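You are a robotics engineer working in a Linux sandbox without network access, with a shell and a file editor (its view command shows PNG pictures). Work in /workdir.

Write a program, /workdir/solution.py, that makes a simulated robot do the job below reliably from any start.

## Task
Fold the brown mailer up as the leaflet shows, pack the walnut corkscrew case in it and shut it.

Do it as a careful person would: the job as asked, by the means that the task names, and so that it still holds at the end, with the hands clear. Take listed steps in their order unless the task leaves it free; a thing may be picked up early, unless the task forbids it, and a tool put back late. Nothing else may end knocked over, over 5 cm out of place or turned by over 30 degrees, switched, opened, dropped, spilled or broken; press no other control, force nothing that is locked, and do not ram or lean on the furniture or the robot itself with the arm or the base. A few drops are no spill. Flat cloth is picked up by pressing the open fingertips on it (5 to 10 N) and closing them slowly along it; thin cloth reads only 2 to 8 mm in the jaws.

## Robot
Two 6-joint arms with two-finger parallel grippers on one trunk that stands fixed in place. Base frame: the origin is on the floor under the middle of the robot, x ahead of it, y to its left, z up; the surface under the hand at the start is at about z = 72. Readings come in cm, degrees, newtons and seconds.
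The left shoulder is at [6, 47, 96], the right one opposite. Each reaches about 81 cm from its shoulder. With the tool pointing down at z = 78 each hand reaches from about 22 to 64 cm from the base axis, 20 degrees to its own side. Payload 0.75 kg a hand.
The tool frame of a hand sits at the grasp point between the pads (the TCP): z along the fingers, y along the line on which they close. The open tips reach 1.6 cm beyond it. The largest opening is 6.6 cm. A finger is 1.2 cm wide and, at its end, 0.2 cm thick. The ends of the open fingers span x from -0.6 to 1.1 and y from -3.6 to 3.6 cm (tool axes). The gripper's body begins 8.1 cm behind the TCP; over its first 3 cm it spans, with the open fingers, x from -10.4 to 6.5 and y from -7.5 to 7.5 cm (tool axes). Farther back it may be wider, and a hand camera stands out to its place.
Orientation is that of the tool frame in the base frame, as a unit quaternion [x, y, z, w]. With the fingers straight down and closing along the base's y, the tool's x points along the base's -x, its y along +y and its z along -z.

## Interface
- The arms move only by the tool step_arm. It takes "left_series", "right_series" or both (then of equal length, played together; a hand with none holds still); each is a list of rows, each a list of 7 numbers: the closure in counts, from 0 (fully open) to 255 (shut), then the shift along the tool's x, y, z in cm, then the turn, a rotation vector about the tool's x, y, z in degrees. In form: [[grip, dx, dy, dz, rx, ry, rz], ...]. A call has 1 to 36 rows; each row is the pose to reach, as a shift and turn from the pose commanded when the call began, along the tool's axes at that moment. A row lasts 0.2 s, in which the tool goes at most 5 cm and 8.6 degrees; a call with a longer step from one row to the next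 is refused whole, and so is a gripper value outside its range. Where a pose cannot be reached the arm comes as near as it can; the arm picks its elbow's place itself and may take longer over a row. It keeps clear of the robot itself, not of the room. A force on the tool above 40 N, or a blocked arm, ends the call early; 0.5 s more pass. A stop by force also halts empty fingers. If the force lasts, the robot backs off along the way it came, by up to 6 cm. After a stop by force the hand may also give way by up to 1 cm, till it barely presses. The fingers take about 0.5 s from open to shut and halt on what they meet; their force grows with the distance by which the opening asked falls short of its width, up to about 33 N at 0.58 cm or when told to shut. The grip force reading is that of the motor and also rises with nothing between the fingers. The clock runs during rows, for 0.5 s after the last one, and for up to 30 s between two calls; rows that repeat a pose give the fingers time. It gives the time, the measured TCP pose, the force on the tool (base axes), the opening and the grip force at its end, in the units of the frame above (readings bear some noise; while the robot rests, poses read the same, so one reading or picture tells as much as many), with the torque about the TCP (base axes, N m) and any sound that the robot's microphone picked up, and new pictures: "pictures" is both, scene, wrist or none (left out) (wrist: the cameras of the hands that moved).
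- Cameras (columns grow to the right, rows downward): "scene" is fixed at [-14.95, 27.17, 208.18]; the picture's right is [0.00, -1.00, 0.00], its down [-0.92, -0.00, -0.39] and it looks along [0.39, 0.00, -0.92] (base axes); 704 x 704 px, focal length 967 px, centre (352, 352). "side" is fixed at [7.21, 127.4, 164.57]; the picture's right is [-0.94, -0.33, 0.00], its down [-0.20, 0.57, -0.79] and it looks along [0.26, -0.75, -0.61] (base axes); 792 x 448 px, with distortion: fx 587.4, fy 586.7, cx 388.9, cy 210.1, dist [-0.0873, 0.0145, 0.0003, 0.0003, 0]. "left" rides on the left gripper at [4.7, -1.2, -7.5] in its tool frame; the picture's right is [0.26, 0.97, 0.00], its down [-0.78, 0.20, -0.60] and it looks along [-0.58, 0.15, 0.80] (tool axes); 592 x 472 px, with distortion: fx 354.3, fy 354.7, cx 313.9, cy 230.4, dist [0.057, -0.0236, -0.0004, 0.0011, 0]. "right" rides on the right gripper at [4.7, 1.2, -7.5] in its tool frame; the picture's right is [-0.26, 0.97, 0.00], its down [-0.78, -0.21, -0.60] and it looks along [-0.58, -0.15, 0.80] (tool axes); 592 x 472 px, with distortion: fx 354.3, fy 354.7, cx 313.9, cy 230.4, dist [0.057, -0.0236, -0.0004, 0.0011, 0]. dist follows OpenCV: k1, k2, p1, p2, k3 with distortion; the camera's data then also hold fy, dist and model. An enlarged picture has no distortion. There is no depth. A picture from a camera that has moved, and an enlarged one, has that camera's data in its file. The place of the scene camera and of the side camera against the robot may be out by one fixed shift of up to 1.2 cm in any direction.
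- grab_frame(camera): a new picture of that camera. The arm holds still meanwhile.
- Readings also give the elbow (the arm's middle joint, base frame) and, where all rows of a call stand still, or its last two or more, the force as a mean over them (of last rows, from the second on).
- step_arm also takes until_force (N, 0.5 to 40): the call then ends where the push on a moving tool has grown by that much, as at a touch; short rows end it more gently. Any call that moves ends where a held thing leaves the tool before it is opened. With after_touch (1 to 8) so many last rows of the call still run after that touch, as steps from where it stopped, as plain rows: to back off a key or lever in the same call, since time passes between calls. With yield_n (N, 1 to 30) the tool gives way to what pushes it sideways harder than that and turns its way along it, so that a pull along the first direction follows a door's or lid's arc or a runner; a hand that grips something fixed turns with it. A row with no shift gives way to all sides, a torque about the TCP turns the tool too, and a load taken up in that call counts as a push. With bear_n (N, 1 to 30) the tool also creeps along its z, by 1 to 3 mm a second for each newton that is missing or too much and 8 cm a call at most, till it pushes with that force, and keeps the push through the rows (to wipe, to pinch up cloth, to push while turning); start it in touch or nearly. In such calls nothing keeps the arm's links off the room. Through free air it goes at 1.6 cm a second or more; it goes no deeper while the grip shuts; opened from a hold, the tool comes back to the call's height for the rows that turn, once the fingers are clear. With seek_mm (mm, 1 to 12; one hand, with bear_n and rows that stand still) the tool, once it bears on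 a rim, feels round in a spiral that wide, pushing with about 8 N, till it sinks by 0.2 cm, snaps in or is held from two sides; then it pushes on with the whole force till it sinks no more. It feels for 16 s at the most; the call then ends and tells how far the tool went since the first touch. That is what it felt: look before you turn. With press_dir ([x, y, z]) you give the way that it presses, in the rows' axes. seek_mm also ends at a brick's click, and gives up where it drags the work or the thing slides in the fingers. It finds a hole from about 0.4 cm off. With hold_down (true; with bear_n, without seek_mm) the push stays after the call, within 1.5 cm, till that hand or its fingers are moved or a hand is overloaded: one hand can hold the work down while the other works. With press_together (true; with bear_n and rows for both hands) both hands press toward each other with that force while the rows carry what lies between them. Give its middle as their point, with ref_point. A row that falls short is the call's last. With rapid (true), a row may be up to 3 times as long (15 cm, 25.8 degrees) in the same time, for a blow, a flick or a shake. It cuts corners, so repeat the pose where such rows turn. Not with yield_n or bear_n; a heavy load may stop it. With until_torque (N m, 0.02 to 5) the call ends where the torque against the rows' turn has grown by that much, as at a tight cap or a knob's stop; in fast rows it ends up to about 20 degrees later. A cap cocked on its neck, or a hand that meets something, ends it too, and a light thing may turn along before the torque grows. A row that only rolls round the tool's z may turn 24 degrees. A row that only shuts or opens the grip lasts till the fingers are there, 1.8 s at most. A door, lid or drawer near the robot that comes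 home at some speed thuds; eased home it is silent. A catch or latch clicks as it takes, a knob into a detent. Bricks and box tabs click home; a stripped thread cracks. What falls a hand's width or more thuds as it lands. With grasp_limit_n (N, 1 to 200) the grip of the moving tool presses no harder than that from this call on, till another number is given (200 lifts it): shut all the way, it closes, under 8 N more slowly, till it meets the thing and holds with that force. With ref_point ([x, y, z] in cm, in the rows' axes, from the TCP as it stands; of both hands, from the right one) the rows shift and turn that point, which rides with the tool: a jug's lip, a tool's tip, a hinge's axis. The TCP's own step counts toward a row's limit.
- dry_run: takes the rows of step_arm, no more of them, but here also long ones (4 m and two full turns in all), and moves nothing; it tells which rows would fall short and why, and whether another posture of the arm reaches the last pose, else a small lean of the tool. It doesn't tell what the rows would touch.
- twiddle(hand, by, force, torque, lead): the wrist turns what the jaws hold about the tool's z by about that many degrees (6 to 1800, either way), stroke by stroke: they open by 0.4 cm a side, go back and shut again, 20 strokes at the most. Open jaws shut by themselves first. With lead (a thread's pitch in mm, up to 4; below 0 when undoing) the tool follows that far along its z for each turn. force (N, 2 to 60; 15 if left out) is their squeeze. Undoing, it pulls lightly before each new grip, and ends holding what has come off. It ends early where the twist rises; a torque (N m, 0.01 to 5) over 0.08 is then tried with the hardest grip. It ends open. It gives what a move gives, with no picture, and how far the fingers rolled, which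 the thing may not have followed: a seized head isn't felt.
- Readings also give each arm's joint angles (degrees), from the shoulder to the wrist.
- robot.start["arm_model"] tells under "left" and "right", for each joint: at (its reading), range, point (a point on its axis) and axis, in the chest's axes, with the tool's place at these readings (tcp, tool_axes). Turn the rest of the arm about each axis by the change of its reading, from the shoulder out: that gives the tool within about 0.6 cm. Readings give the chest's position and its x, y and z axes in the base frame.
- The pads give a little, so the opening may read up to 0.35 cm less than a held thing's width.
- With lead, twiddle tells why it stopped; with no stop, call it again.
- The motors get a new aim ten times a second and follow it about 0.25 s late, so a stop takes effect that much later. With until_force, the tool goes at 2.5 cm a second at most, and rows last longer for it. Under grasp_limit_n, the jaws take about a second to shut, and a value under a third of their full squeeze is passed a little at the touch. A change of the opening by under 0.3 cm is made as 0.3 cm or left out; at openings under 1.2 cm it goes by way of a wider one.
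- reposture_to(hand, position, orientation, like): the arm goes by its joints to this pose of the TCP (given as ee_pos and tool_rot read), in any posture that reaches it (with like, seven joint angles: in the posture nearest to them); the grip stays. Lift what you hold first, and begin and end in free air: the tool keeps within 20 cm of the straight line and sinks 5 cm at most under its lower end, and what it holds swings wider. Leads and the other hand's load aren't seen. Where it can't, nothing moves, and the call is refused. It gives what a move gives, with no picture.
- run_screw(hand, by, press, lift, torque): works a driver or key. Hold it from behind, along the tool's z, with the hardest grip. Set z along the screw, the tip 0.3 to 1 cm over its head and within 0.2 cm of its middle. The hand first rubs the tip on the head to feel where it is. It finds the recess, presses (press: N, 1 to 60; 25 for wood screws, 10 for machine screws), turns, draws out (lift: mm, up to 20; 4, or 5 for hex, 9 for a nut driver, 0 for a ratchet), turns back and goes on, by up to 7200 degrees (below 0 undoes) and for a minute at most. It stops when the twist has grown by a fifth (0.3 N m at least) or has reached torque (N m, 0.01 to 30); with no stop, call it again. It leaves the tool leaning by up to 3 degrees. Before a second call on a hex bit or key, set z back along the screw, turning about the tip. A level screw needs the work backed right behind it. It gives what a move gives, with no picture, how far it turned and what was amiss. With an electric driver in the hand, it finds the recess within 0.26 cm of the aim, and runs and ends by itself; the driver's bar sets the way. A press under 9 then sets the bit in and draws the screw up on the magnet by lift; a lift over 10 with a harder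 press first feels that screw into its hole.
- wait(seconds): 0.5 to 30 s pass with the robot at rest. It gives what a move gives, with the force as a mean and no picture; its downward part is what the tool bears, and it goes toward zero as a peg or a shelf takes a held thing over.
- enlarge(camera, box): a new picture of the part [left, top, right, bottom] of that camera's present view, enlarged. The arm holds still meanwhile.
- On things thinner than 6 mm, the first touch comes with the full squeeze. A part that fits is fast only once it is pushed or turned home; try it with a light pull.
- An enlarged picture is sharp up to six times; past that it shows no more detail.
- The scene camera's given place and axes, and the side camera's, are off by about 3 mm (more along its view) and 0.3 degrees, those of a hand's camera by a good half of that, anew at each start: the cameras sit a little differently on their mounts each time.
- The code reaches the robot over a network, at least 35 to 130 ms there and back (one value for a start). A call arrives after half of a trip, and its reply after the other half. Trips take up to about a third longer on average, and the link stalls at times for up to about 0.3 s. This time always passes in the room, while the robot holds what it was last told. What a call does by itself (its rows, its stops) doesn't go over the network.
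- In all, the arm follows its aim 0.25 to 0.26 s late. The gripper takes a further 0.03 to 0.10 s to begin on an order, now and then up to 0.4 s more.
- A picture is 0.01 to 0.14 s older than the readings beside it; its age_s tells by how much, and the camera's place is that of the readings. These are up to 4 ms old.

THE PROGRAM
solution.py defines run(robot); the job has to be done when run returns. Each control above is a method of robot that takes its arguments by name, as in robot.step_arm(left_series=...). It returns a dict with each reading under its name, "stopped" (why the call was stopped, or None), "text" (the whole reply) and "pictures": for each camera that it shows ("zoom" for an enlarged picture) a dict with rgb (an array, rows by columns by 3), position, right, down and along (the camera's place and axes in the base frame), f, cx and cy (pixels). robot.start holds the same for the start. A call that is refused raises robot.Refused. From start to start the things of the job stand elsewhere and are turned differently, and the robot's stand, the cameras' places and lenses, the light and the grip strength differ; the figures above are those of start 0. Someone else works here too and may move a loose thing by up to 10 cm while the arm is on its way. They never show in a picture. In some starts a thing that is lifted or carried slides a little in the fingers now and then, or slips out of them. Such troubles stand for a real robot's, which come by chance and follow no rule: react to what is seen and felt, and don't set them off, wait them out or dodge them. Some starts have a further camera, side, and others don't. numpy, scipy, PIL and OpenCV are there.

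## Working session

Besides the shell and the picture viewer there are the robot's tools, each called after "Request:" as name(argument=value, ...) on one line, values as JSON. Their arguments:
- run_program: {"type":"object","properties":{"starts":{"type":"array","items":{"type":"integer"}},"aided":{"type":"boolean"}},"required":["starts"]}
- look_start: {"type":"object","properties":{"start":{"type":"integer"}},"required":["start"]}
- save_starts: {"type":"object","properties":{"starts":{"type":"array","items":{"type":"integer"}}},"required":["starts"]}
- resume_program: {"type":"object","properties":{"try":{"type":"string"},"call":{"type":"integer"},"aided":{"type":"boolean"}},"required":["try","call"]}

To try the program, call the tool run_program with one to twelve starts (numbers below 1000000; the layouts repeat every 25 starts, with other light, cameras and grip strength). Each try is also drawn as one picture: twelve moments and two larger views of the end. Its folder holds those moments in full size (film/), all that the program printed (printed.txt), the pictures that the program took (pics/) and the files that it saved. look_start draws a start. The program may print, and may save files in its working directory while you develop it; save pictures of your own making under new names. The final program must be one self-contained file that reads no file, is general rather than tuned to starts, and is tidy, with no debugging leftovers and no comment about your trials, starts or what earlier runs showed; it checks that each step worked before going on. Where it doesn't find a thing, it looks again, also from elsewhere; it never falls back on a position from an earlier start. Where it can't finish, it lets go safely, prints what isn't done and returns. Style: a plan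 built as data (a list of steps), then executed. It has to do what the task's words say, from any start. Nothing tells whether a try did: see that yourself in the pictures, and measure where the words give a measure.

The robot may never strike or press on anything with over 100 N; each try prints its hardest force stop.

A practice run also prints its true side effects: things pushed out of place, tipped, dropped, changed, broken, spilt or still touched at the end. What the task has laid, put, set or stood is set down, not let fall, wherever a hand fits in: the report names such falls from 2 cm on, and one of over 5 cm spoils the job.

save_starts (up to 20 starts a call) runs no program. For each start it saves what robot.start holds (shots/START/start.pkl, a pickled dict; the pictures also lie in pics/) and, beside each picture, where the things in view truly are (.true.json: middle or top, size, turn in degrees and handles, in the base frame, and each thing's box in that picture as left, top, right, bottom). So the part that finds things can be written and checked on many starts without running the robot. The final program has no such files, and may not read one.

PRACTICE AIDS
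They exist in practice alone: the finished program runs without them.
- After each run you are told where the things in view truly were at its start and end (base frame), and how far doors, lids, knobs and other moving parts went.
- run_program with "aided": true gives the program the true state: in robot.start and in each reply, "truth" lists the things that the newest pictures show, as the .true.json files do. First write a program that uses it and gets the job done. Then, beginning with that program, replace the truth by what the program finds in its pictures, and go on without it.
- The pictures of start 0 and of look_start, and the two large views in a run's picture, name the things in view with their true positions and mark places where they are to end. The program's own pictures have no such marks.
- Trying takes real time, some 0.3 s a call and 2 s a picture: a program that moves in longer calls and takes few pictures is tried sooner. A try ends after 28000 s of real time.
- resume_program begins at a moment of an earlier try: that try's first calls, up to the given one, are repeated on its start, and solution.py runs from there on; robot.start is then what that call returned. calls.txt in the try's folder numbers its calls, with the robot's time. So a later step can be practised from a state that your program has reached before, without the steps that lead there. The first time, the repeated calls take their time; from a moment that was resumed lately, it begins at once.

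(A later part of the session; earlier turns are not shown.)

Request:
run_program(starts=[179,180,181,184,185,187,189,190,192,194,196,199])

```text
start 179: the program ran to its end; ended at 1208 s after 511 calls; force stops 0; side effects: none; picture: runs/098_start179/film.png
truly, at the start (base frame, cm): brown mailer middle [29.2, 2.7, 72.1], turned -59.0 degrees; walnut corkscrew case middle [46.6, -16.3, 73.4], turned 52.0 degrees; brown mailer inside top [29.5, 2.9, 72.3], turned -59.0 degrees; brown mailer right inner wall middle [37.7, -11.6, 72.1], turned to 0.0 degrees (shut 90.0, open 0.0); brown mailer right wall top middle [36.3, -9.3, 72.1], turned to 0.0 degrees (shut 90.0, open 0.0); brown mailer left back ear middle [30.1, 15.7, 72.1], turned to 0.0 degrees (shut 90.0, open 0.0); brown mailer right outer wall middle [34.9, -6.9, 72.1], turned to -0.0 degrees (shut 90.0, open 0.0); brown mailer back wall middle [35.7, 6.6, 72.1], turned to -0.0 degrees (shut 90.0, open 0.0); brown mailer left lid wing middle [37.3, 18.5, 72.1], turned to 0.0 degrees (shut 90.0, open 0.0); brown mailer right front ear middle [28.3, -10.3, 72.1], turned to -0.0 degrees (shut 90.0, open 0.0); brown mailer lid middle [42.0, 10.4, 72.1], turned to -0.0 degrees (shut 90.0, open 0.0); brown mailer left outer wall middle [23.4, 12.4, 72.1], turned to -0.0 degrees (shut 90.0, open 0.0); brown mailer right back ear middle [41.0, -2.7, 72.1], turned to 0.0 degrees (shut 90.0, open 0.0); brown mailer left wall top middle [22.0, 14.7, 72.1], turned to -0.0 degrees (shut 90.0, open 0.0); brown mailer left inner wall middle [20.7, 17.0, 72.1], turned to 0.0 degrees (shut 90.0, open 0.0); brown mailer tuck flap middle [48.1, 14.0, 72.1], turned to 0.0 degrees (shut 90.0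, open 0.0)
truly, at the end (base frame, cm): brown mailer middle [41.2, 1.5, 72.1], turned -90.0 degrees; walnut corkscrew case middle [41.3, 1.8, 73.7], turned 89.0 degrees; brown mailer inside top [41.6, 1.5, 72.3], turned -90.0 degrees; grooved oak batten middle [38.0, 54.0, 81.1], turned -90.0 degrees; grooved oak batten middle [45.0, 54.0, 81.1], turned -90.0 degrees; brown mailer left wall top middle [41.1, 10.1, 77.0], turned to 80.9 degrees (shut 90.0, open 0.0); brown mailer left front ear middle [38.1, 10.0, 74.4], turned to 89.7 degrees (shut 90.0, open 0.0); oval beech biscuit middle [28.7, 56.6, 73.7], turned -90.0 degrees; oval beech biscuit middle [33.1, 56.6, 73.7], turned -90.0 degrees; brown mailer left outer wall middle [41.1, 10.4, 74.6], turned to 89.5 degrees (shut 90.0, open 0.0); oval beech biscuit middle [24.3, 56.6, 73.7], turned -90.0 degrees; brown mailer left inner wall middle [41.1, 9.7, 74.7], turned to 98.2 degrees (shut 90.0, open 0.0); brown mailer left lid wing middle [41.1, 9.0, 75.0], turned to 97.9 degrees (shut 90.0, open 0.0); brown mailer right wall top middle [41.2, -7.0, 77.0], turned to 80.5 degrees (shut 90.0, open 0.0); brown mailer left back ear middle [44.0, 10.1, 74.4], turned to 89.4 degrees (shut 90.0, open 0.0); brown mailer right front ear middle [38.2, -7.0, 74.4], turned to 89.4 degrees (shut 90.0, open 0.0)
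truly, parts that move: brown mailer right inner wall turns from 90 (shut) to 0 (open) degrees: 0 at the start, -0.1 to 110.4 on the way, 98.5 at the end; brown mailer right wall top turns from 90 (shut) to 0 (open) degrees: 0 at the start, -0.8 to 98 on the way, 80.5 at the end; brown mailer left back ear turns from 90 (shut) to 0 (open) degrees: 0 at the start, -29.6 to 159.9 on the way, 89.4 at the end; brown mailer right outer wall turns from 90 (shut) to 0 (open) degrees: -0 at the start, -0.5 to 90.9 on the way, 89.5 at the end; brown mailer back wall turns from 90 (shut) to 0 (open) degrees: -0 at the start, -0 to 148.8 on the way, 91.2 at the end; brown mailer left lid wing turns from 90 (shut) to 0 (open) degrees: 0 at the start, -0.3 to 172 on the way, 97.9 at the end; brown mailer right front ear turns from 90 (shut) to 0 (open) degrees: -0 at the start, -27.9 to 161.5 on the way, 89.4 at the end; brown mailer lid turns from 90 (shut) to 0 (open) degrees: -0 at the start, -8.7 to 91.5 on the way, 91.5 at the end
calibrate the left arm
calibrate the right arm
move the case out of the way of the front wall
set the mailer square for the front wall
calibrate the left arm at the place of work
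calibrate the right arm at the place of work
feel the table with the left hand
feel the table with the right hand
raise the front wall
set the mailer square for the back wall
lift the lid
raise the back wall
set the mailer square for the first ear
fold in the left back ear
set the mailer square for the ears and side walls
fold in the left front ear
fold in the right back ear
fold in the right front ear
set the back wall upright
raise the right outer wall
raise the right outer wall
roll in the right inner wall
raise the left outer wall
set the mailer square for the ears and side walls
roll in the left inner wall
pack the case
    stopped: stopped in row 1 (right hand): the held thing left the tool; the commanded pose is now the measured one
pack the case
set the mailer square for the lid
fold the right wing
fold the right wing
fold the left wing
fold the tuck flap
set the mailer square for the lid
close the lid
press the lid home
Done: the case is in the mailer and the mailer is shut.

start 180: the program ran to its end; ended at 1082 s after 443 calls; force stops 0; side effects: none; picture: runs/098_start180/film.png
truly, at the start (base frame, cm): brown mailer middle [26.6, 11.9, 72.1], turned -83.0 degrees; walnut corkscrew case middle [42.8, -10.9, 73.4], turned 38.0 degrees; brown mailer inside top [27.0, 11.9, 72.3], turned -83.0 degrees; brown mailer left lid wing middle [40.3, 23.1, 72.1], turned to 0.0 degrees (shut 90.0, open 0.0); brown mailer right inner wall middle [28.7, -4.6, 72.1], turned to 0.0 degrees (shut 90.0, open 0.0); brown mailer right wall top middle [28.3, -2.0, 72.1], turned to 0.0 degrees (shut 90.0, open 0.0); brown mailer left back ear middle [32.6, 23.4, 72.1], turned to 0.0 degrees (shut 90.0, open 0.0); brown mailer right outer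 wall middle [28.0, 0.7, 72.1], turned to -0.0 degrees (shut 90.0, open 0.0); brown mailer right back ear middle [35.3, 2.2, 72.1], turned to 0.0 degrees (shut 90.0, open 0.0); brown mailer right front ear middle [20.6, 0.3, 72.1], turned to -0.0 degrees (shut 90.0, open 0.0); brown mailer lid middle [41.4, 13.7, 72.1], turned to -0.0 degrees (shut 90.0, open 0.0); brown mailer tuck flap middle [48.4, 14.6, 72.1], turned to 0.0 degrees (shut 90.0, open 0.0); brown mailer left inner wall middle [24.5, 28.4, 72.1], turned to 0.0 degrees (shut 90.0, open 0.0); brown mailer left wall top middle [24.8, 25.7, 72.1], turned to -0.0 degrees (shut 90.0, open 0.0); brown mailer left outer wall middle [25.2, 23.0, 72.1], turned to -0.0 degrees (shut 90.0, open 0.0); brown mailer back wall middle [34.1, 12.8, 72.1], turned to -0.0 degrees (shut 90.0, open 0.0)
truly, at the end (base frame, cm): brown mailer middle [39.2, 0.4, 72.1], turned -91.0 degrees; walnut corkscrew case middle [39.6, -0.1, 73.7], turned 90.0 degrees; brown mailer inside top [39.6, 0.4, 72.3], turned -91.0 degrees; brown mailer left wall top middle [39.2, 8.9, 77.0], turned to 80.3 degrees (shut 90.0, open 0.0); grooved oak batten middle [43.0, 59.0, 81.1], turned -90.0 degrees; brown mailer right wall top middle [39.1, -8.1, 77.0], turned to 80.2 degrees (shut 90.0, open 0.0); brown mailer left front ear middle [36.3, 8.9, 74.4], turned to 89.4 degrees (shut 90.0, open 0.0); brown mailer left outer wall middle [39.2, 9.3, 74.6], turned to 89.5 degrees (shut 90.0, open 0.0); brown mailer left inner wall middle [39.2, 8.5, 74.7], turned to 98.7 degrees (shut 90.0, open 0.0); brown mailer left lid wing middle [39.3, 7.9, 75.0], turned to 97.9 degrees (shut 90.0, open 0.0); brown mailer right front ear middle [36.1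, -8.1, 74.4], turned to 89.4 degrees (shut 90.0, open 0.0); brown mailer right outer wall middle [39.1, -8.5, 74.6], turned to 89.5 degrees (shut 90.0, open 0.0); brown mailer right inner wall middle [39.1, -7.7, 74.7], turned to 98.8 degrees (shut 90.0, open 0.0); brown mailer left back ear middle [42.1, 8.9, 74.4], turned to 89.4 degrees (shut 90.0, open 0.0); brown mailer right lid wing middle [39.1, -7.1, 75.0], turned to 98.1 degrees (shut 90.0, open 0.0); grooved oak batten middle [50.0, 59.0, 81.1], turned -90.0 degrees
truly, parts that move: brown mailer left lid wing turns from 90 (shut) to 0 (open) degrees: 0 at the start, -0.6 to 172 on the way, 97.9 at the end; brown mailer right inner wall turns from 90 (shut) to 0 (open) degrees: 0 at the start, 0 to 111.9 on the way, 98.8 at the end; brown mailer right wall top turns from 90 (shut) to 0 (open) degrees: 0 at the start, -0.7 to 98.4 on the way, 80.2 at the end; brown mailer left back ear turns from 90 (shut) to 0 (open) degrees: 0 at the start, -31.9 to 164 on the way, 89.4 at the end; brown mailer right outer wall turns from 90 (shut) to 0 (open) degrees: -0 at the start, -0.2 to 90.7 on the way, 89.5 at the end; brown mailer right back ear turns from 90 (shut) to 0 (open) degrees: 0 at the start, -31.9 to 153.9 on the way, 89.4 at the end; brown mailer right front ear turns from 90 (shut) to 0 (open) degrees: -0 at the start, -27.9 to 163.4 on the way, 89.4 at the end; brown mailer lid turns from 90 (shut) to 0 (open) degrees: -0 at the start, -10.1 to 91.5 on the way, 91.5 at the end
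calibrate the left arm
calibrate the right arm
move the case out of the way of the front wall
set the mailer square for the front wall
calibrate the left arm at the place of work
calibrate the right arm at the place of work
feel the table with the left hand
feel the table with the right hand
raise the front wall
set the mailer square for the back wall
lift the lid
raise the back wall
set the mailer square for the first ear
fold in the left back ear
set the mailer square for the ears and side walls
fold in the left front ear
fold in the right back ear
fold in the right front ear
set the back wall upright
raise the right outer wall
roll in the right inner wall
set the mailer square for the ears and side walls
raise the left outer wall
roll in the left inner wall
pack the case
set the mailer square for the lid
fold the right wing
fold the left wing
fold the tuck flap
close the lid
press the lid home
Done: the case is in the mailer and the mailer is shut.

start 181: the program ran to its end; ended at 1125 s after 470 calls; force stops 0; side effects: none; picture: runs/098_start181/film.png
truly, at the start (base frame, cm): brown mailer middle [36.1, 21.1, 72.1], turned -90.0 degrees; walnut corkscrew case middle [56.8, -0.1, 73.4], turned -151.0 degrees; brown mailer inside top [36.5, 21.1, 72.3], turned -90.0 degrees; brown mailer right inner wall middle [36.3, 4.5, 72.1], turned to 0.0 degrees (shut 90.0, open 0.0); brown mailer right wall top middle [36.2, 7.1, 72.1], turned to 0.0 degrees (shut 90.0, open 0.0); brown mailer right outer wall middle [36.2, 9.9, 72.1], turned to -0.0 degrees (shut 90.0, open 0.0); brown mailer right front ear middle [28.8, 10.4, 72.1], turned to -0.0 degrees (shut 90.0, open 0.0); brown mailer right back ear middle [43.6, 10.5, 72.1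], turned to 0.0 degrees (shut 90.0, open 0.0); brown mailer right lid wing middle [51.3, 11.8, 72.1], turned to 0.0 degrees (shut 90.0, open 0.0); brown mailer front wall middle [28.6, 21.1, 72.1], turned to 0.0 degrees (shut 90.0, open 0.0); brown mailer left wall top middle [36.0, 35.1, 72.1], turned to -0.0 degrees (shut 90.0, open 0.0); brown mailer left inner wall middle [36.0, 37.8, 72.1], turned to 0.0 degrees (shut 90.0, open 0.0); brown mailer left outer wall middle [36.0, 32.4, 72.1], turned to -0.0 degrees (shut 90.0, open 0.0); brown mailer back wall middle [43.7, 21.2, 72.1], turned to -0.0 degrees (shut 90.0, open 0.0); brown mailer left back ear middle [43.5, 31.9, 72.1], turned to 0.0 degrees (shut 90.0, open 0.0); brown mailer left front ear middle [28.6, 31.8, 72.1], turned to -0.0 degrees (shut 90.0, open 0.0)
truly, at the end (base frame, cm): brown mailer middle [41.0, 0.9, 72.1], turned -90.0 degrees; walnut corkscrew case middle [41.7, 0.6, 73.7], turned -92.0 degrees; brown mailer inside top [41.4, 0.9, 72.3], turned -90.0 degrees; brown mailer left wall top middle [41.0, 9.5, 77.0], turned to 81.6 degrees (shut 90.0, open 0.0); brown mailer left front ear middle [38.0, 9.4, 74.4], turned to 89.6 degrees (shut 90.0, open 0.0); brown mailer left outer wall middle [41.0, 9.8, 74.6], turned to 89.5 degrees (shut 90.0, open 0.0); brown mailer left inner wall middle [41.0, 9.1, 74.7], turned to 97.4 degrees (shut 90.0, open 0.0); brown mailer right wall top middle [41.1, -7.6, 77.0], turned to 82.9 degrees (shut 90.0, open 0.0); brown mailer left lid wing middle [41.0, 8.4, 75.0], turned to 98.0 degrees (shut 90.0, open 0.0); brown mailer left back ear middle [43.9, 9.5, 74.4], turned to 89.4 degrees (shut 90.0, open 0.0); brown mailer right front ear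 middle [38.1, -7.6, 74.4], turned to 89.4 degrees (shut 90.0, open 0.0); brown mailer right outer wall middle [41.1, -7.9, 74.6], turned to 89.4 degrees (shut 90.0, open 0.0); brown mailer right inner wall middle [41.1, -7.2, 74.7], turned to 96.2 degrees (shut 90.0, open 0.0); brown mailer right lid wing middle [41.1, -6.5, 75.0], turned to 98.0 degrees (shut 90.0, open 0.0); brown mailer right back ear middle [44.0, -7.6, 74.4], turned to 89.4 degrees (shut 90.0, open 0.0); brown mailer lid middle [41.1, 0.9, 76.7], turned to 91.5 degrees (shut 90.0, open 0.0)
truly, parts that move: brown mailer right inner wall turns from 90 (shut) to 0 (open) degrees: 0 at the start, 0 to 110 on the way, 96.2 at the end; brown mailer right wall top turns from 90 (shut) to 0 (open) degrees: 0 at the start, -0.7 to 98.7 on the way, 82.9 at the end; brown mailer right outer wall turns from 90 (shut) to 0 (open) degrees: -0 at the start, -0.2 to 90.8 on the way, 89.4 at the end; brown mailer right front ear turns from 90 (shut) to 0 (open) degrees: -0 at the start, -24.6 to 165.3 on the way, 89.4 at the end; brown mailer right back ear turns from 90 (shut) to 0 (open) degrees: 0 at the start, -31.7 to 151.2 on the way, 89.4 at the end; brown mailer right lid wing turns from 90 (shut) to 0 (open) degrees: 0 at the start, 0 to 172 on the way, 98 at the end; brown mailer front wall turns from 90 (shut) to 0 (open) degrees: 0 at the start, 0 to 144.9 on the way, 89.3 at the end; brown mailer left wall top turns from 90 (shut) to 0 (open) degrees: -0 at the start, -0 to 98.9 on the way, 81.6 at the end
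calibrate the left arm
calibrate the right arm
move the case out of the way of the front wall
move the case out of the way of the front wall
set the mailer square for the front wall
calibrate the left arm at the place of work
calibrate the right arm at the place of work
feel the table with the left hand
feel the table with the right hand
raise the front wall
set the mailer square for the back wall
lift the lid
raise the back wall
set the mailer square for the first ear
fold in the left back ear
set the mailer square for the ears and side walls
fold in the left front ear
fold in the right back ear
fold in the right front ear
set the back wall upright
raise the right outer wall
set the mailer square for the ears and side walls
roll in the right inner wall
raise the left outer wall
roll in the left inner wall
set the mailer square for packing
pack the case
set the mailer square for the lid
fold the right wing
fold the left wing
fold the tuck flap
set the mailer square for the lid
close the lid
press the lid home
Done: the case is in the mailer and the mailer is shut.

start 184: the program ran to its end; ended at 1120 s after 462 calls; force stops 1, the hardest at 40 N; side effects: none; picture: runs/098_start184/film.png
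truly, at the start (base frame, cm): brown mailer middle [37.6, 7.9, 72.1], turned 12.0 degrees; walnut corkscrew case middle [44.0, -13.7, 73.4], turned -29.0 degrees; brown mailer inside top [37.5, 8.3, 72.3], turned 12.0 degrees; brown mailer back wall middle [36.0, 15.3, 72.1], turned to -0.0 degrees (shut 90.0, open 0.0); brown mailer lid middle [34.5, 22.5, 72.1], turned to -0.0 degrees (shut 90.0, open 0.0); brown mailer right back ear middle [46.5, 17.4, 72.1], turned to 0.0 degrees (shut 90.0, open 0.0); brown mailer right lid wing middle [43.7, 24.6, 72.1], turned to 0.0 degrees (shut 90.0, open 0.0); brown mailer left front ear middle [28.7, -1.6, 72.1], turned to -0.0 degrees (shut 90.0, open 0.0); brown mailer right outer wall middle [48.6, 10.2, 72.1], turned to -0.0 degrees (shut 90.0, open 0.0); brown mailer left back ear middle [25.6, 12.9, 72.1], turned to 0.0 degrees (shut 90.0, open 0.0); brown mailer left lid wing middle [25.3, 20.7, 72.1], turned to 0.0 degrees (shut 90.0, open 0.0); brown mailer tuck flap middle [33.1, 29.4, 72.1], turned to 0.0 degrees (shut 90.0, open 0.0); brown mailer front wall middle [39.2, 0.5, 72.1], turned to 0.0 degrees (shut 90.0, open 0.0); brown mailer right wall top middle [51.3, 10.8, 72.1], turned to 0.0 degrees (shut 90.0, open 0.0); brown mailer left outer wall middle [26.6, 5.5, 72.1], turned to -0.0 degrees (shut 90.0, open 0.0); brown mailer right inner wall middle [53.9, 11.4, 72.1], turned to 0.0 degrees (shut 90.0, open 0.0)
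truly, at the end (base frame, cm): brown mailer middle [40.7, 1.1, 72.1], turned -87.0 degrees; walnut corkscrew case middle [41.2, 0.7, 73.7], turned 91.0 degrees; brown mailer inside top [41.1, 1.1, 72.3], turned -87.0 degrees; brown mailer left wall top middle [40.3, 9.6, 77.0], turned to 81.4 degrees (shut 90.0, open 0.0); grooved oak batten middle [43.0, 59.0, 81.1], turned -90.0 degrees; brown mailer left front ear middle [37.3, 9.4, 74.4], turned to 89.7 degrees (shut 90.0, open 0.0); brown mailer left outer wall middle [40.3, 9.9, 74.6], turned to 89.5 degrees (shut 90.0, open 0.0); brown mailer left inner wall middle [40.3, 9.2, 74.7], turned to 97.7 degrees (shut 90.0, open 0.0); brown mailer right wall top middle [41.1, -7.4, 77.0], turned to 80.2 degrees (shut 90.0, open 0.0); brown mailer left lid wing middle [40.4, 8.5, 75.0], turned to 98.0 degrees (shut 90.0, open 0.0); brown mailer left back ear middle [43.2, 9.7, 74.4], turned to 89.4 degrees (shut 90.0, open 0.0); brown mailer right front ear middle [38.1, -7.6, 74.4], turned to 89.4 degrees (shut 90.0, open 0.0); grooved oak batten middle [50.0, 59.0, 81.1], turned -90.0 degrees; brown mailer right outer wall middle [41.1, -7.8, 74.6], turned to 89.5 degrees (shut 90.0, open 0.0); brown mailer right inner wall middle [41.1, -7.1, 74.7], turned to 98.8 degrees (shut 90.0, open 0.0); brown mailer right lid wing middle [41.1, -6.4, 75.0], turned to 97.8 degrees (shut 90.0, open 0.0)
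truly, parts that move: brown mailer back wall turns from 90 (shut) to 0 (open) degrees: -0 at the start, -0.1 to 149.3 on the way, 91.2 at the end; brown mailer lid turns from 90 (shut) to 0 (open) degrees: -0 at the start, -9.7 to 91.5 on the way, 91.5 at the end; brown mailer right back ear turns from 90 (shut) to 0 (open) degrees: 0 at the start, -31.6 to 158.9 on the way, 89.4 at the end; brown mailer right lid wing turns from 90 (shut) to 0 (open) degrees: 0 at the start, 0 to 172 on the way, 97.8 at the end; brown mailer left front ear turns from 90 (shut) to 0 (open) degrees: -0 at the start, -27.6 to 167.9 on the way, 89.7 at the end; brown mailer right outer wall turns from 90 (shut) to 0 (open) degrees: -0 at the start, -0.3 to 90.8 on the way, 89.5 at the end; brown mailer left back ear turns from 90 (shut) to 0 (open) degrees: 0 at the start, -31.6 to 157.1 on the way, 89.4 at the end; brown mailer left lid wing turns from 90 (shut) to 0 (open) degrees: 0 at the start, -0.6 to 172 on the way, 98 at the end
calibrate the left arm
calibrate the right arm
move the case out of the way of the front wall
    stopped: the jaws did not close on the case
move the case out of the way of the front wall
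set the mailer square for the front wall
set the mailer square for the front wall
    stopped: stopped in row 18 (left hand): the force on the tool passed its limit at 40 N (the readings are from after the stop); the commanded pose is now the measured one
set the mailer square for the front wall
set the mailer square for the front wall
feel the table with the left hand
feel the table with the right hand
raise the front wall
set the mailer square for the back wall
lift the lid
raise the back wall
set the mailer square for the first ear
fold in the left back ear
set the mailer square for the ears and side walls
fold in the left front ear
fold in the right back ear
fold in the right front ear
set the back wall upright
set the mailer square for the ears and side walls
raise the right outer wall
roll in the right inner wall
raise the left outer wall
set the mailer square for the ears and side walls
roll in the left inner wall
pack the case
set the mailer square for the lid
fold the right wing
fold the left wing
fold the tuck flap
close the lid
press the lid home
Done: the case is in the mailer and the mailer is shut.

start 185: the program ran to its end; ended at 1085 s after 442 calls; force stops 0; side effects: none; picture: runs/098_start185/film.png
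truly, at the start (base frame, cm): brown mailer middle [28.2, -6.7, 72.1], turned -71.0 degrees; walnut corkscrew case middle [61.0, -13.0, 73.4], turned -160.0 degrees; brown mailer inside top [28.6, -6.5, 72.3], turned -71.0 degrees; brown mailer right inner wall middle [33.5, -22.4, 72.1], turned to 0.0 degrees (shut 90.0, open 0.0); brown mailer right wall top middle [32.6, -19.9, 72.1], turned to 0.0 degrees (shut 90.0, open 0.0); brown mailer right outer wall middle [31.8, -17.3, 72.1], turned to -0.0 degrees (shut 90.0, open 0.0); brown mailer right back ear middle [38.6, -14.4, 72.1], turned to 0.0 degrees (shut 90.0, open 0.0); brown mailer right front ear middle [24.6, -19.2, 72.1], turned to -0.0 degrees (shut 90.0, open 0.0); brown mailer left back ear middle [31.8, 5.8, 72.1], turned to 0.0 degrees (shut 90.0, open 0.0); brown mailer right lid wing middle [45.5, -10.8, 72.1], turned to 0.0 degrees (shut 90.0, open 0.0); brown mailer left lid wing middle [39.5, 7.1, 72.1], turned to 0.0 degrees (shut 90.0, open 0.0); brown mailer left outer wall middle [24.6, 4.0, 72.1], turned to -0.0 degrees (shut 90.0, open 0.0); brown mailer left wall top middle [23.7, 6.6, 72.1], turned to -0.0 degrees (shut 90.0, open 0.0); brown mailer left inner wall middle [22.9, 9.1, 72.1], turned to 0.0 degrees (shut 90.0, open 0.0); brown mailer back wall middle [35.3, -4.2, 72.1], turned to -0.0 degrees (shut 90.0, open 0.0); brown mailer lid middle [42.3, -1.9, 72.1], turned to -0.0 degrees (shut 90.0, open 0.0)
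truly, at the end (base frame, cm): brown mailer middle [39.7, 1.4, 72.1], turned -91.0 degrees; walnut corkscrew case middle [40.0, 1.2, 73.7], turned -94.0 degrees; brown mailer inside top [40.1, 1.4, 72.3], turned -91.0 degrees; grooved oak batten middle [38.0, 49.0, 81.1], turned -90.0 degrees; grooved oak batten middle [45.0, 49.0, 81.1], turned -90.0 degrees; oval beech biscuit middle [28.7, 51.6, 73.7], turned -90.0 degrees; oval beech biscuit middle [24.3, 51.6, 73.7], turned -90.0 degrees; oval beech biscuit middle [33.1, 51.6, 73.7], turned -90.0 degrees; oval beech biscuit middle [19.9, 51.6, 73.7], turned -90.0 degrees; brown mailer left wall top middle [39.8, 9.9, 77.0], turned to 81.9 degrees (shut 90.0, open 0.0); brown mailer left front ear middle [36.8, 9.9, 74.4], turned to 89.4 degrees (shut 90.0, open 0.0); brown mailer right wall top middle [39.6, -7.1, 77.0], turned to 81.8 degrees (shut 90.0, open 0.0); brown mailer left outer wall middle [39.8, 10.3, 74.6], turned to 89.5 degrees (shut 90.0, open 0.0); brown mailer left inner wall middle [39.8, 9.5, 74.7], turned to 97.2 degrees (shut 90.0, open 0.0); brown mailer left lid wing middle [39.8, 8.8, 75.0], turned to 98.4 degrees (shut 90.0, open 0.0); mailer leaflet middle [60.4, 40.4, 85.3], turned -90.0 degrees
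truly, parts that move: brown mailer right inner wall turns from 90 (shut) to 0 (open) degrees: 0 at the start, 0 to 108.3 on the way, 97.3 at the end; brown mailer right wall top turns from 90 (shut) to 0 (open) degrees: 0 at the start, -0.8 to 98.1 on the way, 81.8 at the end; brown mailer right outer wall turns from 90 (shut) to 0 (open) degrees: -0 at the start, -0.4 to 90.8 on the way, 89.5 at the end; brown mailer right back ear turns from 90 (shut) to 0 (open) degrees: 0 at the start, -30.2 to 162.1 on the way, 89.6 at the end; brown mailer right front ear turns from 90 (shut) to 0 (open) degrees: -0 at the start, -28.2 to 165 on the way, 89.4 at the end; brown mailer left back ear turns from 90 (shut) to 0 (open) degrees: 0 at the start, -30.2 to 157.5 on the way, 89.4 at the end; brown mailer right lid wing turns from 90 (shut) to 0 (open) degrees: 0 at the start, 0 to 172 on the way, 98.2 at the end; brown mailer left lid wing turns from 90 (shut) to 0 (open) degrees: 0 at the start, -0.5 to 172 on the way, 98.4 at the end
calibrate the left arm
calibrate the right arm
set the mailer square for the front wall
calibrate the left arm at the place of work
calibrate the right arm at the place of work
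feel the table with the left hand
feel the table with the right hand
raise the front wall
set the mailer square for the back wall
lift the lid
raise the back wall
set the mailer square for the first ear
fold in the left back ear
set the mailer square for the ears and side walls
fold in the left front ear
fold in the right back ear
fold in the right front ear
set the back wall upright
raise the right outer wall
roll in the right inner wall
raise the left outer wall
set the mailer square for the ears and side walls
roll in the left inner wall
pack the case
set the mailer square for the lid
fold the right wing
fold the left wing
fold the tuck flap
set the mailer square for the lid
close the lid
press the lid home
Done: the case is in the mailer and the mailer is shut.

start 187: the program ran to its end; ended at 1075 s after 450 calls; force stops 0; side effects: none; picture: runs/098_start187/film.png
truly, at the start (base frame, cm): brown mailer middle [28.3, 13.0, 72.1], turned -50.0 degrees; walnut corkscrew case middle [43.9, -9.5, 73.4], turned 173.0 degrees; brown mailer inside top [28.6, 13.3, 72.3], turned -50.0 degrees; grooved oak batten middle [45.0, 54.0, 81.1], turned -90.0 degrees; brown mailer right front ear middle [29.5, 0.0, 72.1], turned to -0.0 degrees (shut 90.0, open 0.0); brown mailer right inner wall middle [39.0, 0.2, 72.1], turned to 0.0 degrees (shut 90.0, open 0.0); brown mailer right wall top middle [37.3, 2.3, 72.1], turned to 0.0 degrees (shut 90.0, open 0.0); grooved oak batten middle [38.0, 54.0, 81.1], turned -90.0 degrees; brown mailer right outer wall middle [35.5, 4.4, 72.1], turned to -0.0 degrees (shut 90.0, open 0.0); mailer leaflet middle [63.0, 42.2, 85.3], turned -88.0 degrees; brown mailer right back ear middle [40.8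, 9.6, 72.1], turned to 0.0 degrees (shut 90.0, open 0.0); brown mailer front wall middle [22.5, 8.2, 72.1], turned to 0.0 degrees (shut 90.0, open 0.0); brown mailer tuck flap middle [45.1, 27.1, 72.1], turned to 0.0 degrees (shut 90.0, open 0.0); brown mailer left lid wing middle [33.8, 29.9, 72.1], turned to 0.0 degrees (shut 90.0, open 0.0); brown mailer lid middle [39.7, 22.6, 72.1], turned to -0.0 degrees (shut 90.0, open 0.0); brown mailer back wall middle [34.1, 17.9, 72.1], turned to -0.0 degrees (shut 90.0, open 0.0)
truly, at the end (base frame, cm): brown mailer middle [40.9, 1.5, 72.1], turned -90.0 degrees; walnut corkscrew case middle [41.3, 1.2, 73.7], turned -91.0 degrees; brown mailer inside top [41.3, 1.5, 72.3], turned -90.0 degrees; grooved oak batten middle [38.0, 54.0, 81.1], turned -90.0 degrees; grooved oak batten middle [45.0, 54.0, 81.1], turned -90.0 degrees; brown mailer left wall top middle [40.9, 10.0, 77.0], turned to 80.1 degrees (shut 90.0, open 0.0); oval beech biscuit middle [28.7, 56.6, 73.7], turned -90.0 degrees; oval beech biscuit middle [33.1, 56.6, 73.7], turned -90.0 degrees; oval beech biscuit middle [24.3, 56.6, 73.7], turned -90.0 degrees; brown mailer left front ear middle [38.0, 10.0, 74.4], turned to 89.4 degrees (shut 90.0, open 0.0); brown mailer left outer wall middle [40.9, 10.4, 74.6], turned to 89.5 degrees (shut 90.0, open 0.0); oval beech biscuit middle [19.9, 56.6, 73.7], turned -90.0 degrees; brown mailer left inner wall middle [40.9, 9.7, 74.7], turned to 98.9 degrees (shut 90.0, open 0.0); brown mailer right wall top middle [40.9, -7.0, 77.0], turned to 82.0 degrees (shut 90.0, open 0.0); brown mailer left lid wing middle [41.0, 9.0, 75.0], turned to 97.3 degrees (shut 90.0, open 0.0); brown mailer left back ear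 middle [43.8, 10.0, 74.4], turned to 89.4 degrees (shut 90.0, open 0.0)
truly, parts that move: brown mailer right front ear turns from 90 (shut) to 0 (open) degrees: -0 at the start, -23.2 to 162.8 on the way, 89.4 at the end; brown mailer right inner wall turns from 90 (shut) to 0 (open) degrees: 0 at the start, 0 to 109.6 on the way, 97.1 at the end; brown mailer right wall top turns from 90 (shut) to 0 (open) degrees: 0 at the start, -0.8 to 98.7 on the way, 82 at the end; brown mailer right outer wall turns from 90 (shut) to 0 (open) degrees: -0 at the start, -0.2 to 90.7 on the way, 89.5 at the end; brown mailer right back ear turns from 90 (shut) to 0 (open) degrees: 0 at the start, -33.3 to 156.2 on the way, 89.4 at the end; brown mailer front wall turns from 90 (shut) to 0 (open) degrees: 0 at the start, 0 to 144.5 on the way, 89.3 at the end; brown mailer tuck flap turns from 90 (shut) to 0 (open) degrees: 0 at the start, -3.1 to 119.1 on the way, 87.9 at the end; brown mailer left lid wing turns from 90 (shut) to 0 (open) degrees: 0 at the start, -0.3 to 172 on the way, 97.3 at the end
calibrate the left arm
calibrate the right arm
move the case out of the way of the front wall
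set the mailer square for the front wall
set the mailer square for the front wall
calibrate the left arm at the place of work
calibrate the right arm at the place of work
feel the table with the left hand
feel the table with the right hand
raise the front wall
set the mailer square for the back wall
lift the lid
raise the back wall
set the mailer square for the first ear
fold in the left back ear
set the mailer square for the ears and side walls
fold in the left front ear
fold in the right back ear
fold in the right front ear
set the back wall upright
raise the right outer wall
roll in the right inner wall
raise the left outer wall
roll in the left inner wall
pack the case
set the mailer square for the lid
fold the right wing
fold the left wing
fold the tuck flap
set the mailer square for the lid
close the lid
press the lid home
Done: the case is in the mailer and the mailer is shut.

start 189: the program ran to its end; ended at 1131 s after 472 calls; force stops 0; side effects: none; picture: runs/098_start189/film.png
truly, at the start (base frame, cm): brown mailer middle [26.0, 4.4, 72.1], turned -92.0 degrees; walnut corkscrew case middle [53.1, -17.3, 73.4], turned 91.0 degrees; brown mailer inside top [26.4, 4.4, 72.3], turned -92.0 degrees; brown mailer left back ear middle [33.9, 14.8, 72.1], turned to 0.0 degrees (shut 90.0, open 0.0); brown mailer right back ear middle [33.0, -6.6, 72.1], turned to 0.0 degrees (shut 90.0, open 0.0); brown mailer back wall middle [33.6, 4.1, 72.1], turned to -0.0 degrees (shut 90.0, open 0.0); brown mailer right inner wall middle [25.3, -12.2, 72.1], turned to 0.0 degrees (shut 90.0, open 0.0); brown mailer right wall top middle [25.4, -9.6, 72.1], turned to 0.0 degrees (shut 90.0, open 0.0); brown mailer left lid wing middle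 [41.5, 13.2, 72.1], turned to 0.0 degrees (shut 90.0, open 0.0); brown mailer right outer wall middle [25.5, -6.8, 72.1], turned to -0.0 degrees (shut 90.0, open 0.0); brown mailer left outer wall middle [26.5, 15.6, 72.1], turned to -0.0 degrees (shut 90.0, open 0.0); brown mailer lid middle [40.9, 3.8, 72.1], turned to -0.0 degrees (shut 90.0, open 0.0); brown mailer right lid wing middle [40.7, -5.6, 72.1], turned to 0.0 degrees (shut 90.0, open 0.0); brown mailer left wall top middle [26.6, 18.4, 72.1], turned to -0.0 degrees (shut 90.0, open 0.0); brown mailer left inner wall middle [26.7, 21.0, 72.1], turned to 0.0 degrees (shut 90.0, open 0.0); brown mailer tuck flap middle [48.0, 3.4, 72.1], turned to 0.0 degrees (shut 90.0, open 0.0)
truly, at the end (base frame, cm): brown mailer middle [40.4, 1.0, 72.1], turned -90.0 degrees; walnut corkscrew case middle [40.6, 1.0, 73.7], turned 89.0 degrees; brown mailer inside top [40.8, 1.0, 72.3], turned -90.0 degrees; grooved oak batten middle [43.0, 54.0, 81.1], turned -90.0 degrees; brown mailer left wall top middle [40.4, 9.5, 77.0], turned to 81.4 degrees (shut 90.0, open 0.0); grooved oak batten middle [50.0, 54.0, 81.1], turned -90.0 degrees; oval beech biscuit middle [29.3, 56.6, 73.7], turned -90.0 degrees; brown mailer left front ear middle [37.5, 9.5, 74.4], turned to 89.4 degrees (shut 90.0, open 0.0); oval beech biscuit middle [24.9, 56.6, 73.7], turned -90.0 degrees; oval beech biscuit middle [33.7, 56.6, 73.7], turned -90.0 degrees; brown mailer left outer wall middle [40.4, 9.8, 74.6], turned to 89.5 degrees (shut 90.0, open 0.0); brown mailer left inner wall middle [40.4, 9.1, 74.7], turned to 97.7 degrees (shut 90.0, open 0.0); brown mailer right wall top middle [40.3, -7.5, 77.0], turned to 80.8 degrees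 (shut 90.0, open 0.0); oval beech biscuit middle [38.1, 56.6, 73.7], turned -90.0 degrees; brown mailer left lid wing middle [40.4, 8.4, 75.0], turned to 97.7 degrees (shut 90.0, open 0.0); brown mailer left back ear middle [43.3, 9.5, 74.4], turned to 89.4 degrees (shut 90.0, open 0.0)
truly, parts that move: brown mailer left back ear turns from 90 (shut) to 0 (open) degrees: 0 at the start, -32.6 to 158.9 on the way, 89.4 at the end; brown mailer right back ear turns from 90 (shut) to 0 (open) degrees: 0 at the start, -32.6 to 160.1 on the way, 89.8 at the end; brown mailer back wall turns from 90 (shut) to 0 (open) degrees: -0 at the start, -0 to 149.6 on the way, 91.2 at the end; brown mailer right inner wall turns from 90 (shut) to 0 (open) degrees: 0 at the start, 0 to 109.8 on the way, 98.3 at the end; brown mailer right wall top turns from 90 (shut) to 0 (open) degrees: 0 at the start, -0.8 to 98 on the way, 80.8 at the end; brown mailer left lid wing turns from 90 (shut) to 0 (open) degrees: 0 at the start, -0.1 to 172 on the way, 97.7 at the end; brown mailer right outer wall turns from 90 (shut) to 0 (open) degrees: -0 at the start, -0.6 to 90.9 on the way, 89.5 at the end; brown mailer left outer wall turns from 90 (shut) to 0 (open) degrees: -0 at the start, -0 to 90.7 on the way, 89.5 at the end
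calibrate the left arm
calibrate the right arm
move the case out of the way of the front wall
set the mailer square for the front wall
calibrate the left arm at the place of work
calibrate the right arm at the place of work
feel the table with the left hand
feel the table with the right hand
raise the front wall
    stopped: the finger slipped off the edge
raise the front wall
    stopped: the finger slipped off the edge
raise the front wall
set the mailer square for the back wall
lift the lid
raise the back wall
set the mailer square for the first ear
fold in the left back ear
set the mailer square for the ears and side walls
fold in the left front ear
fold in the right back ear
fold in the right front ear
set the back wall upright
raise the right outer wall
roll in the right inner wall
raise the left outer wall
roll in the left inner wall
pack the case
set the mailer square for the lid
fold the right wing
fold the left wing
fold the tuck flap
set the mailer square for the lid
close the lid
press the lid home
Done: the case is in the mailer and the mailer is shut.

start 190: the program ran to its end; ended at 1119 s after 483 calls; force stops 1, the hardest at 40 N; side effects: none; picture: runs/098_start190/film.png
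truly, at the start (base frame, cm): brown mailer middle [37.2, 21.7, 72.1], turned -87.0 degrees; walnut corkscrew case middle [52.7, 0.7, 73.4], turned -71.0 degrees; brown mailer inside top [37.6, 21.8, 72.3], turned -87.0 degrees; brown mailer left wall top middle [36.5, 35.7, 72.1], turned to -0.0 degrees (shut 90.0, open 0.0); brown mailer left outer wall middle [36.6, 33.0, 72.1], turned to -0.0 degrees (shut 90.0, open 0.0); brown mailer left back ear middle [44.1, 32.8, 72.1], turned to 0.0 degrees (shut 90.0, open 0.0); brown mailer left inner wall middle [36.3, 38.4, 72.1], turned to 0.0 degrees (shut 90.0, open 0.0); brown mailer left front ear middle [29.2, 32.1, 72.1], turned to -0.0 degrees (shut 90.0, open 0.0); brown mailer left lid wing middle [51.8, 31.9, 72.1], turned to 0.0 degrees (shut 90.0, open 0.0); brown mailer back wall middle [44.8, 22.1, 72.1], turned to -0.0 degrees (shut 90.0, open 0.0); brown mailer lid middle [52.1, 22.5, 72.1], turned to -0.0 degrees (shut 90.0, open 0.0); brown mailer front wall middle [29.7, 21.4, 72.1], turned to 0.0 degrees (shut 90.0, open 0.0); brown mailer tuck flap middle [59.1, 22.9, 72.1], turned to 0.0 degrees (shut 90.0, open 0.0); brown mailer right back ear middle [45.2, 11.4, 72.1], turned to 0.0 degrees (shut 90.0, open 0.0); brown mailer right outer wall middle [37.8, 10.5, 72.1], turned to -0.0 degrees (shut 90.0, open 0.0); brown mailer right lid wing middle [52.7, 13.1, 72.1], turned to 0.0 degrees (shut 90.0, open 0.0)
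truly, at the end (base frame, cm): brown mailer middle [39.5, 1.5, 72.1], turned -87.0 degrees; walnut corkscrew case middle [40.2, 1.4, 73.7], turned -89.0 degrees; brown mailer inside top [39.9, 1.5, 72.3], turned -87.0 degrees; brown mailer left wall top middle [39.1, 10.0, 77.0], turned to 82.9 degrees (shut 90.0, open 0.0); brown mailer left front ear middle [36.1, 9.8, 74.4], turned to 89.4 degrees (shut 90.0, open 0.0); brown mailer left outer wall middle [39.0, 10.3, 74.6], turned to 89.4 degrees (shut 90.0, open 0.0); brown mailer left inner wall middle [39.1, 9.6, 74.7], turned to 96.2 degrees (shut 90.0, open 0.0); brown mailer left lid wing middle [39.1, 8.9, 75.0], turned to 97.8 degrees (shut 90.0, open 0.0); brown mailer right wall top middle [39.9, -7.0, 77.0], turned to 82.3 degrees (shut 90.0, open 0.0); brown mailer left back ear middle [41.9, 10.1, 74.4], turned to 89.4 degrees (shut 90.0, open 0.0); brown mailer right front ear middle [37.0, -7.2, 74.4], turned to 89.4 degrees (shut 90.0, open 0.0); brown mailer right outer wall middle [40.0, -7.4, 74.6], turned to 89.4 degrees (shut 90.0, open 0.0); brown mailer right inner wall middle [39.9, -6.7, 74.7], turned to 96.7 degrees (shut 90.0, open 0.0); brown mailer right lid wing middle [39.9, -6.0, 75.0], turned to 97.7 degrees (shut 90.0, open 0.0); brown mailer right back ear middle [42.8, -6.9, 74.4], turned to 89.4 degrees (shut 90.0, open 0.0); brown mailer lid middle [39.6, 1.5, 76.7], turned to 91.5 degrees (shut 90.0, open 0.0)
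truly, parts that move: brown mailer left wall top turns from 90 (shut) to 0 (open) degrees: -0 at the start, -0 to 98.9 on the way, 82.9 at the end; brown mailer left outer wall turns from 90 (shut) to 0 (open) degrees: -0 at the start, -0 to 90.7 on the way, 89.4 at the end; brown mailer left back ear turns from 90 (shut) to 0 (open) degrees: 0 at the start, -35.4 to 161.1 on the way, 89.4 at the end; brown mailer left inner wall turns from 90 (shut) to 0 (open) degrees: 0 at the start, 0 to 109.6 on the way, 96.2 at the end; brown mailer left front ear turns from 90 (shut) to 0 (open) degrees: -0 at the start, -27.9 to 161.6 on the way, 89.4 at the end; brown mailer left lid wing turns from 90 (shut) to 0 (open) degrees: 0 at the start, -0.4 to 172 on the way, 97.8 at the end; brown mailer back wall turns from 90 (shut) to 0 (open) degrees: -0 at the start, -0 to 150.3 on the way, 91.2 at the end; brown mailer lid turns from 90 (shut) to 0 (open) degrees: -0 at the start, -10.8 to 91.5 on the way, 91.5 at the end
calibrate the left arm
calibrate the right arm
move the case out of the way of the front wall
move the case out of the way of the front wall
set the mailer square for the front wall
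calibrate the left arm at the place of work
calibrate the right arm at the place of work
feel the table with the left hand
feel the table with the right hand
raise the front wall
    stopped: stopped in row 5 (right hand): the force on the tool passed its limit at 40 N (the readings are from after the stop); the commanded pose is now the measured one
set the mailer square for the front wall
raise the front wall
set the mailer square for the back wall
lift the lid
raise the back wall
set the mailer square for the first ear
fold in the left back ear
set the mailer square for the ears and side walls
fold in the left front ear
fold in the right back ear
fold in the right front ear
set the back wall upright
raise the right outer wall
roll in the right inner wall
raise the left outer wall
roll in the left inner wall
pack the case
    stopped: stopped in row 1 (right hand): the held thing left the tool; the commanded pose is now the measured one
set the mailer square for packing
pack the case
set the mailer square for the lid
fold the right wing
fold the left wing
fold the tuck flap
close the lid
press the lid home
Done: the case is in the mailer and the mailer is shut.

start 192: the program ran to its end; ended at 1110 s after 472 calls; force stops 0; side effects: none; picture: runs/098_start192/film.png
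truly, at the start (base frame, cm): brown mailer middle [40.1, 27.0, 72.1], turned -83.0 degrees; walnut corkscrew case middle [50.1, 1.7, 73.4], turned 177.0 degrees; brown mailer inside top [40.5, 27.0, 72.3], turned -83.0 degrees; brown mailer left outer wall middle [38.8, 38.1, 72.1], turned to -0.0 degrees (shut 90.0, open 0.0); brown mailer left front ear middle [31.5, 36.8, 72.1], turned to -0.0 degrees (shut 90.0, open 0.0); brown mailer left wall top middle [38.5, 40.9, 72.1], turned to -0.0 degrees (shut 90.0, open 0.0); brown mailer left inner wall middle [38.2, 43.5, 72.1], turned to 0.0 degrees (shut 90.0, open 0.0); brown mailer left back ear middle [46.3, 38.4, 72.1], turned to 0.0 degrees (shut 90.0, open 0.0); brown mailer front wall middle [32.6, 26.1, 72.1], turned to 0.0 degrees (shut 90.0, open 0.0); brown mailer right inner wall middle [42.0, 10.4, 72.1], turned to 0.0 degrees (shut 90.0, open 0.0); brown mailer right wall top middle [41.7, 13.1, 72.1], turned to 0.0 degrees (shut 90.0, open 0.0); brown mailer right front ear middle [34.0, 15.5, 72.1], turned to -0.0 degrees (shut 90.0, open 0.0); brown mailer back wall middle [47.6, 27.8, 72.1], turned to -0.0 degrees (shut 90.0, open 0.0); brown mailer right outer wall middle [41.4, 15.8, 72.1], turned to -0.0 degrees (shut 90.0, open 0.0); brown mailer left lid wing middle [54.0, 38.0, 72.1], turned to 0.0 degrees (shut 90.0, open 0.0); brown mailer lid middle [55.0, 28.7, 72.1], turned to -0.0 degrees (shut 90.0, open 0.0)
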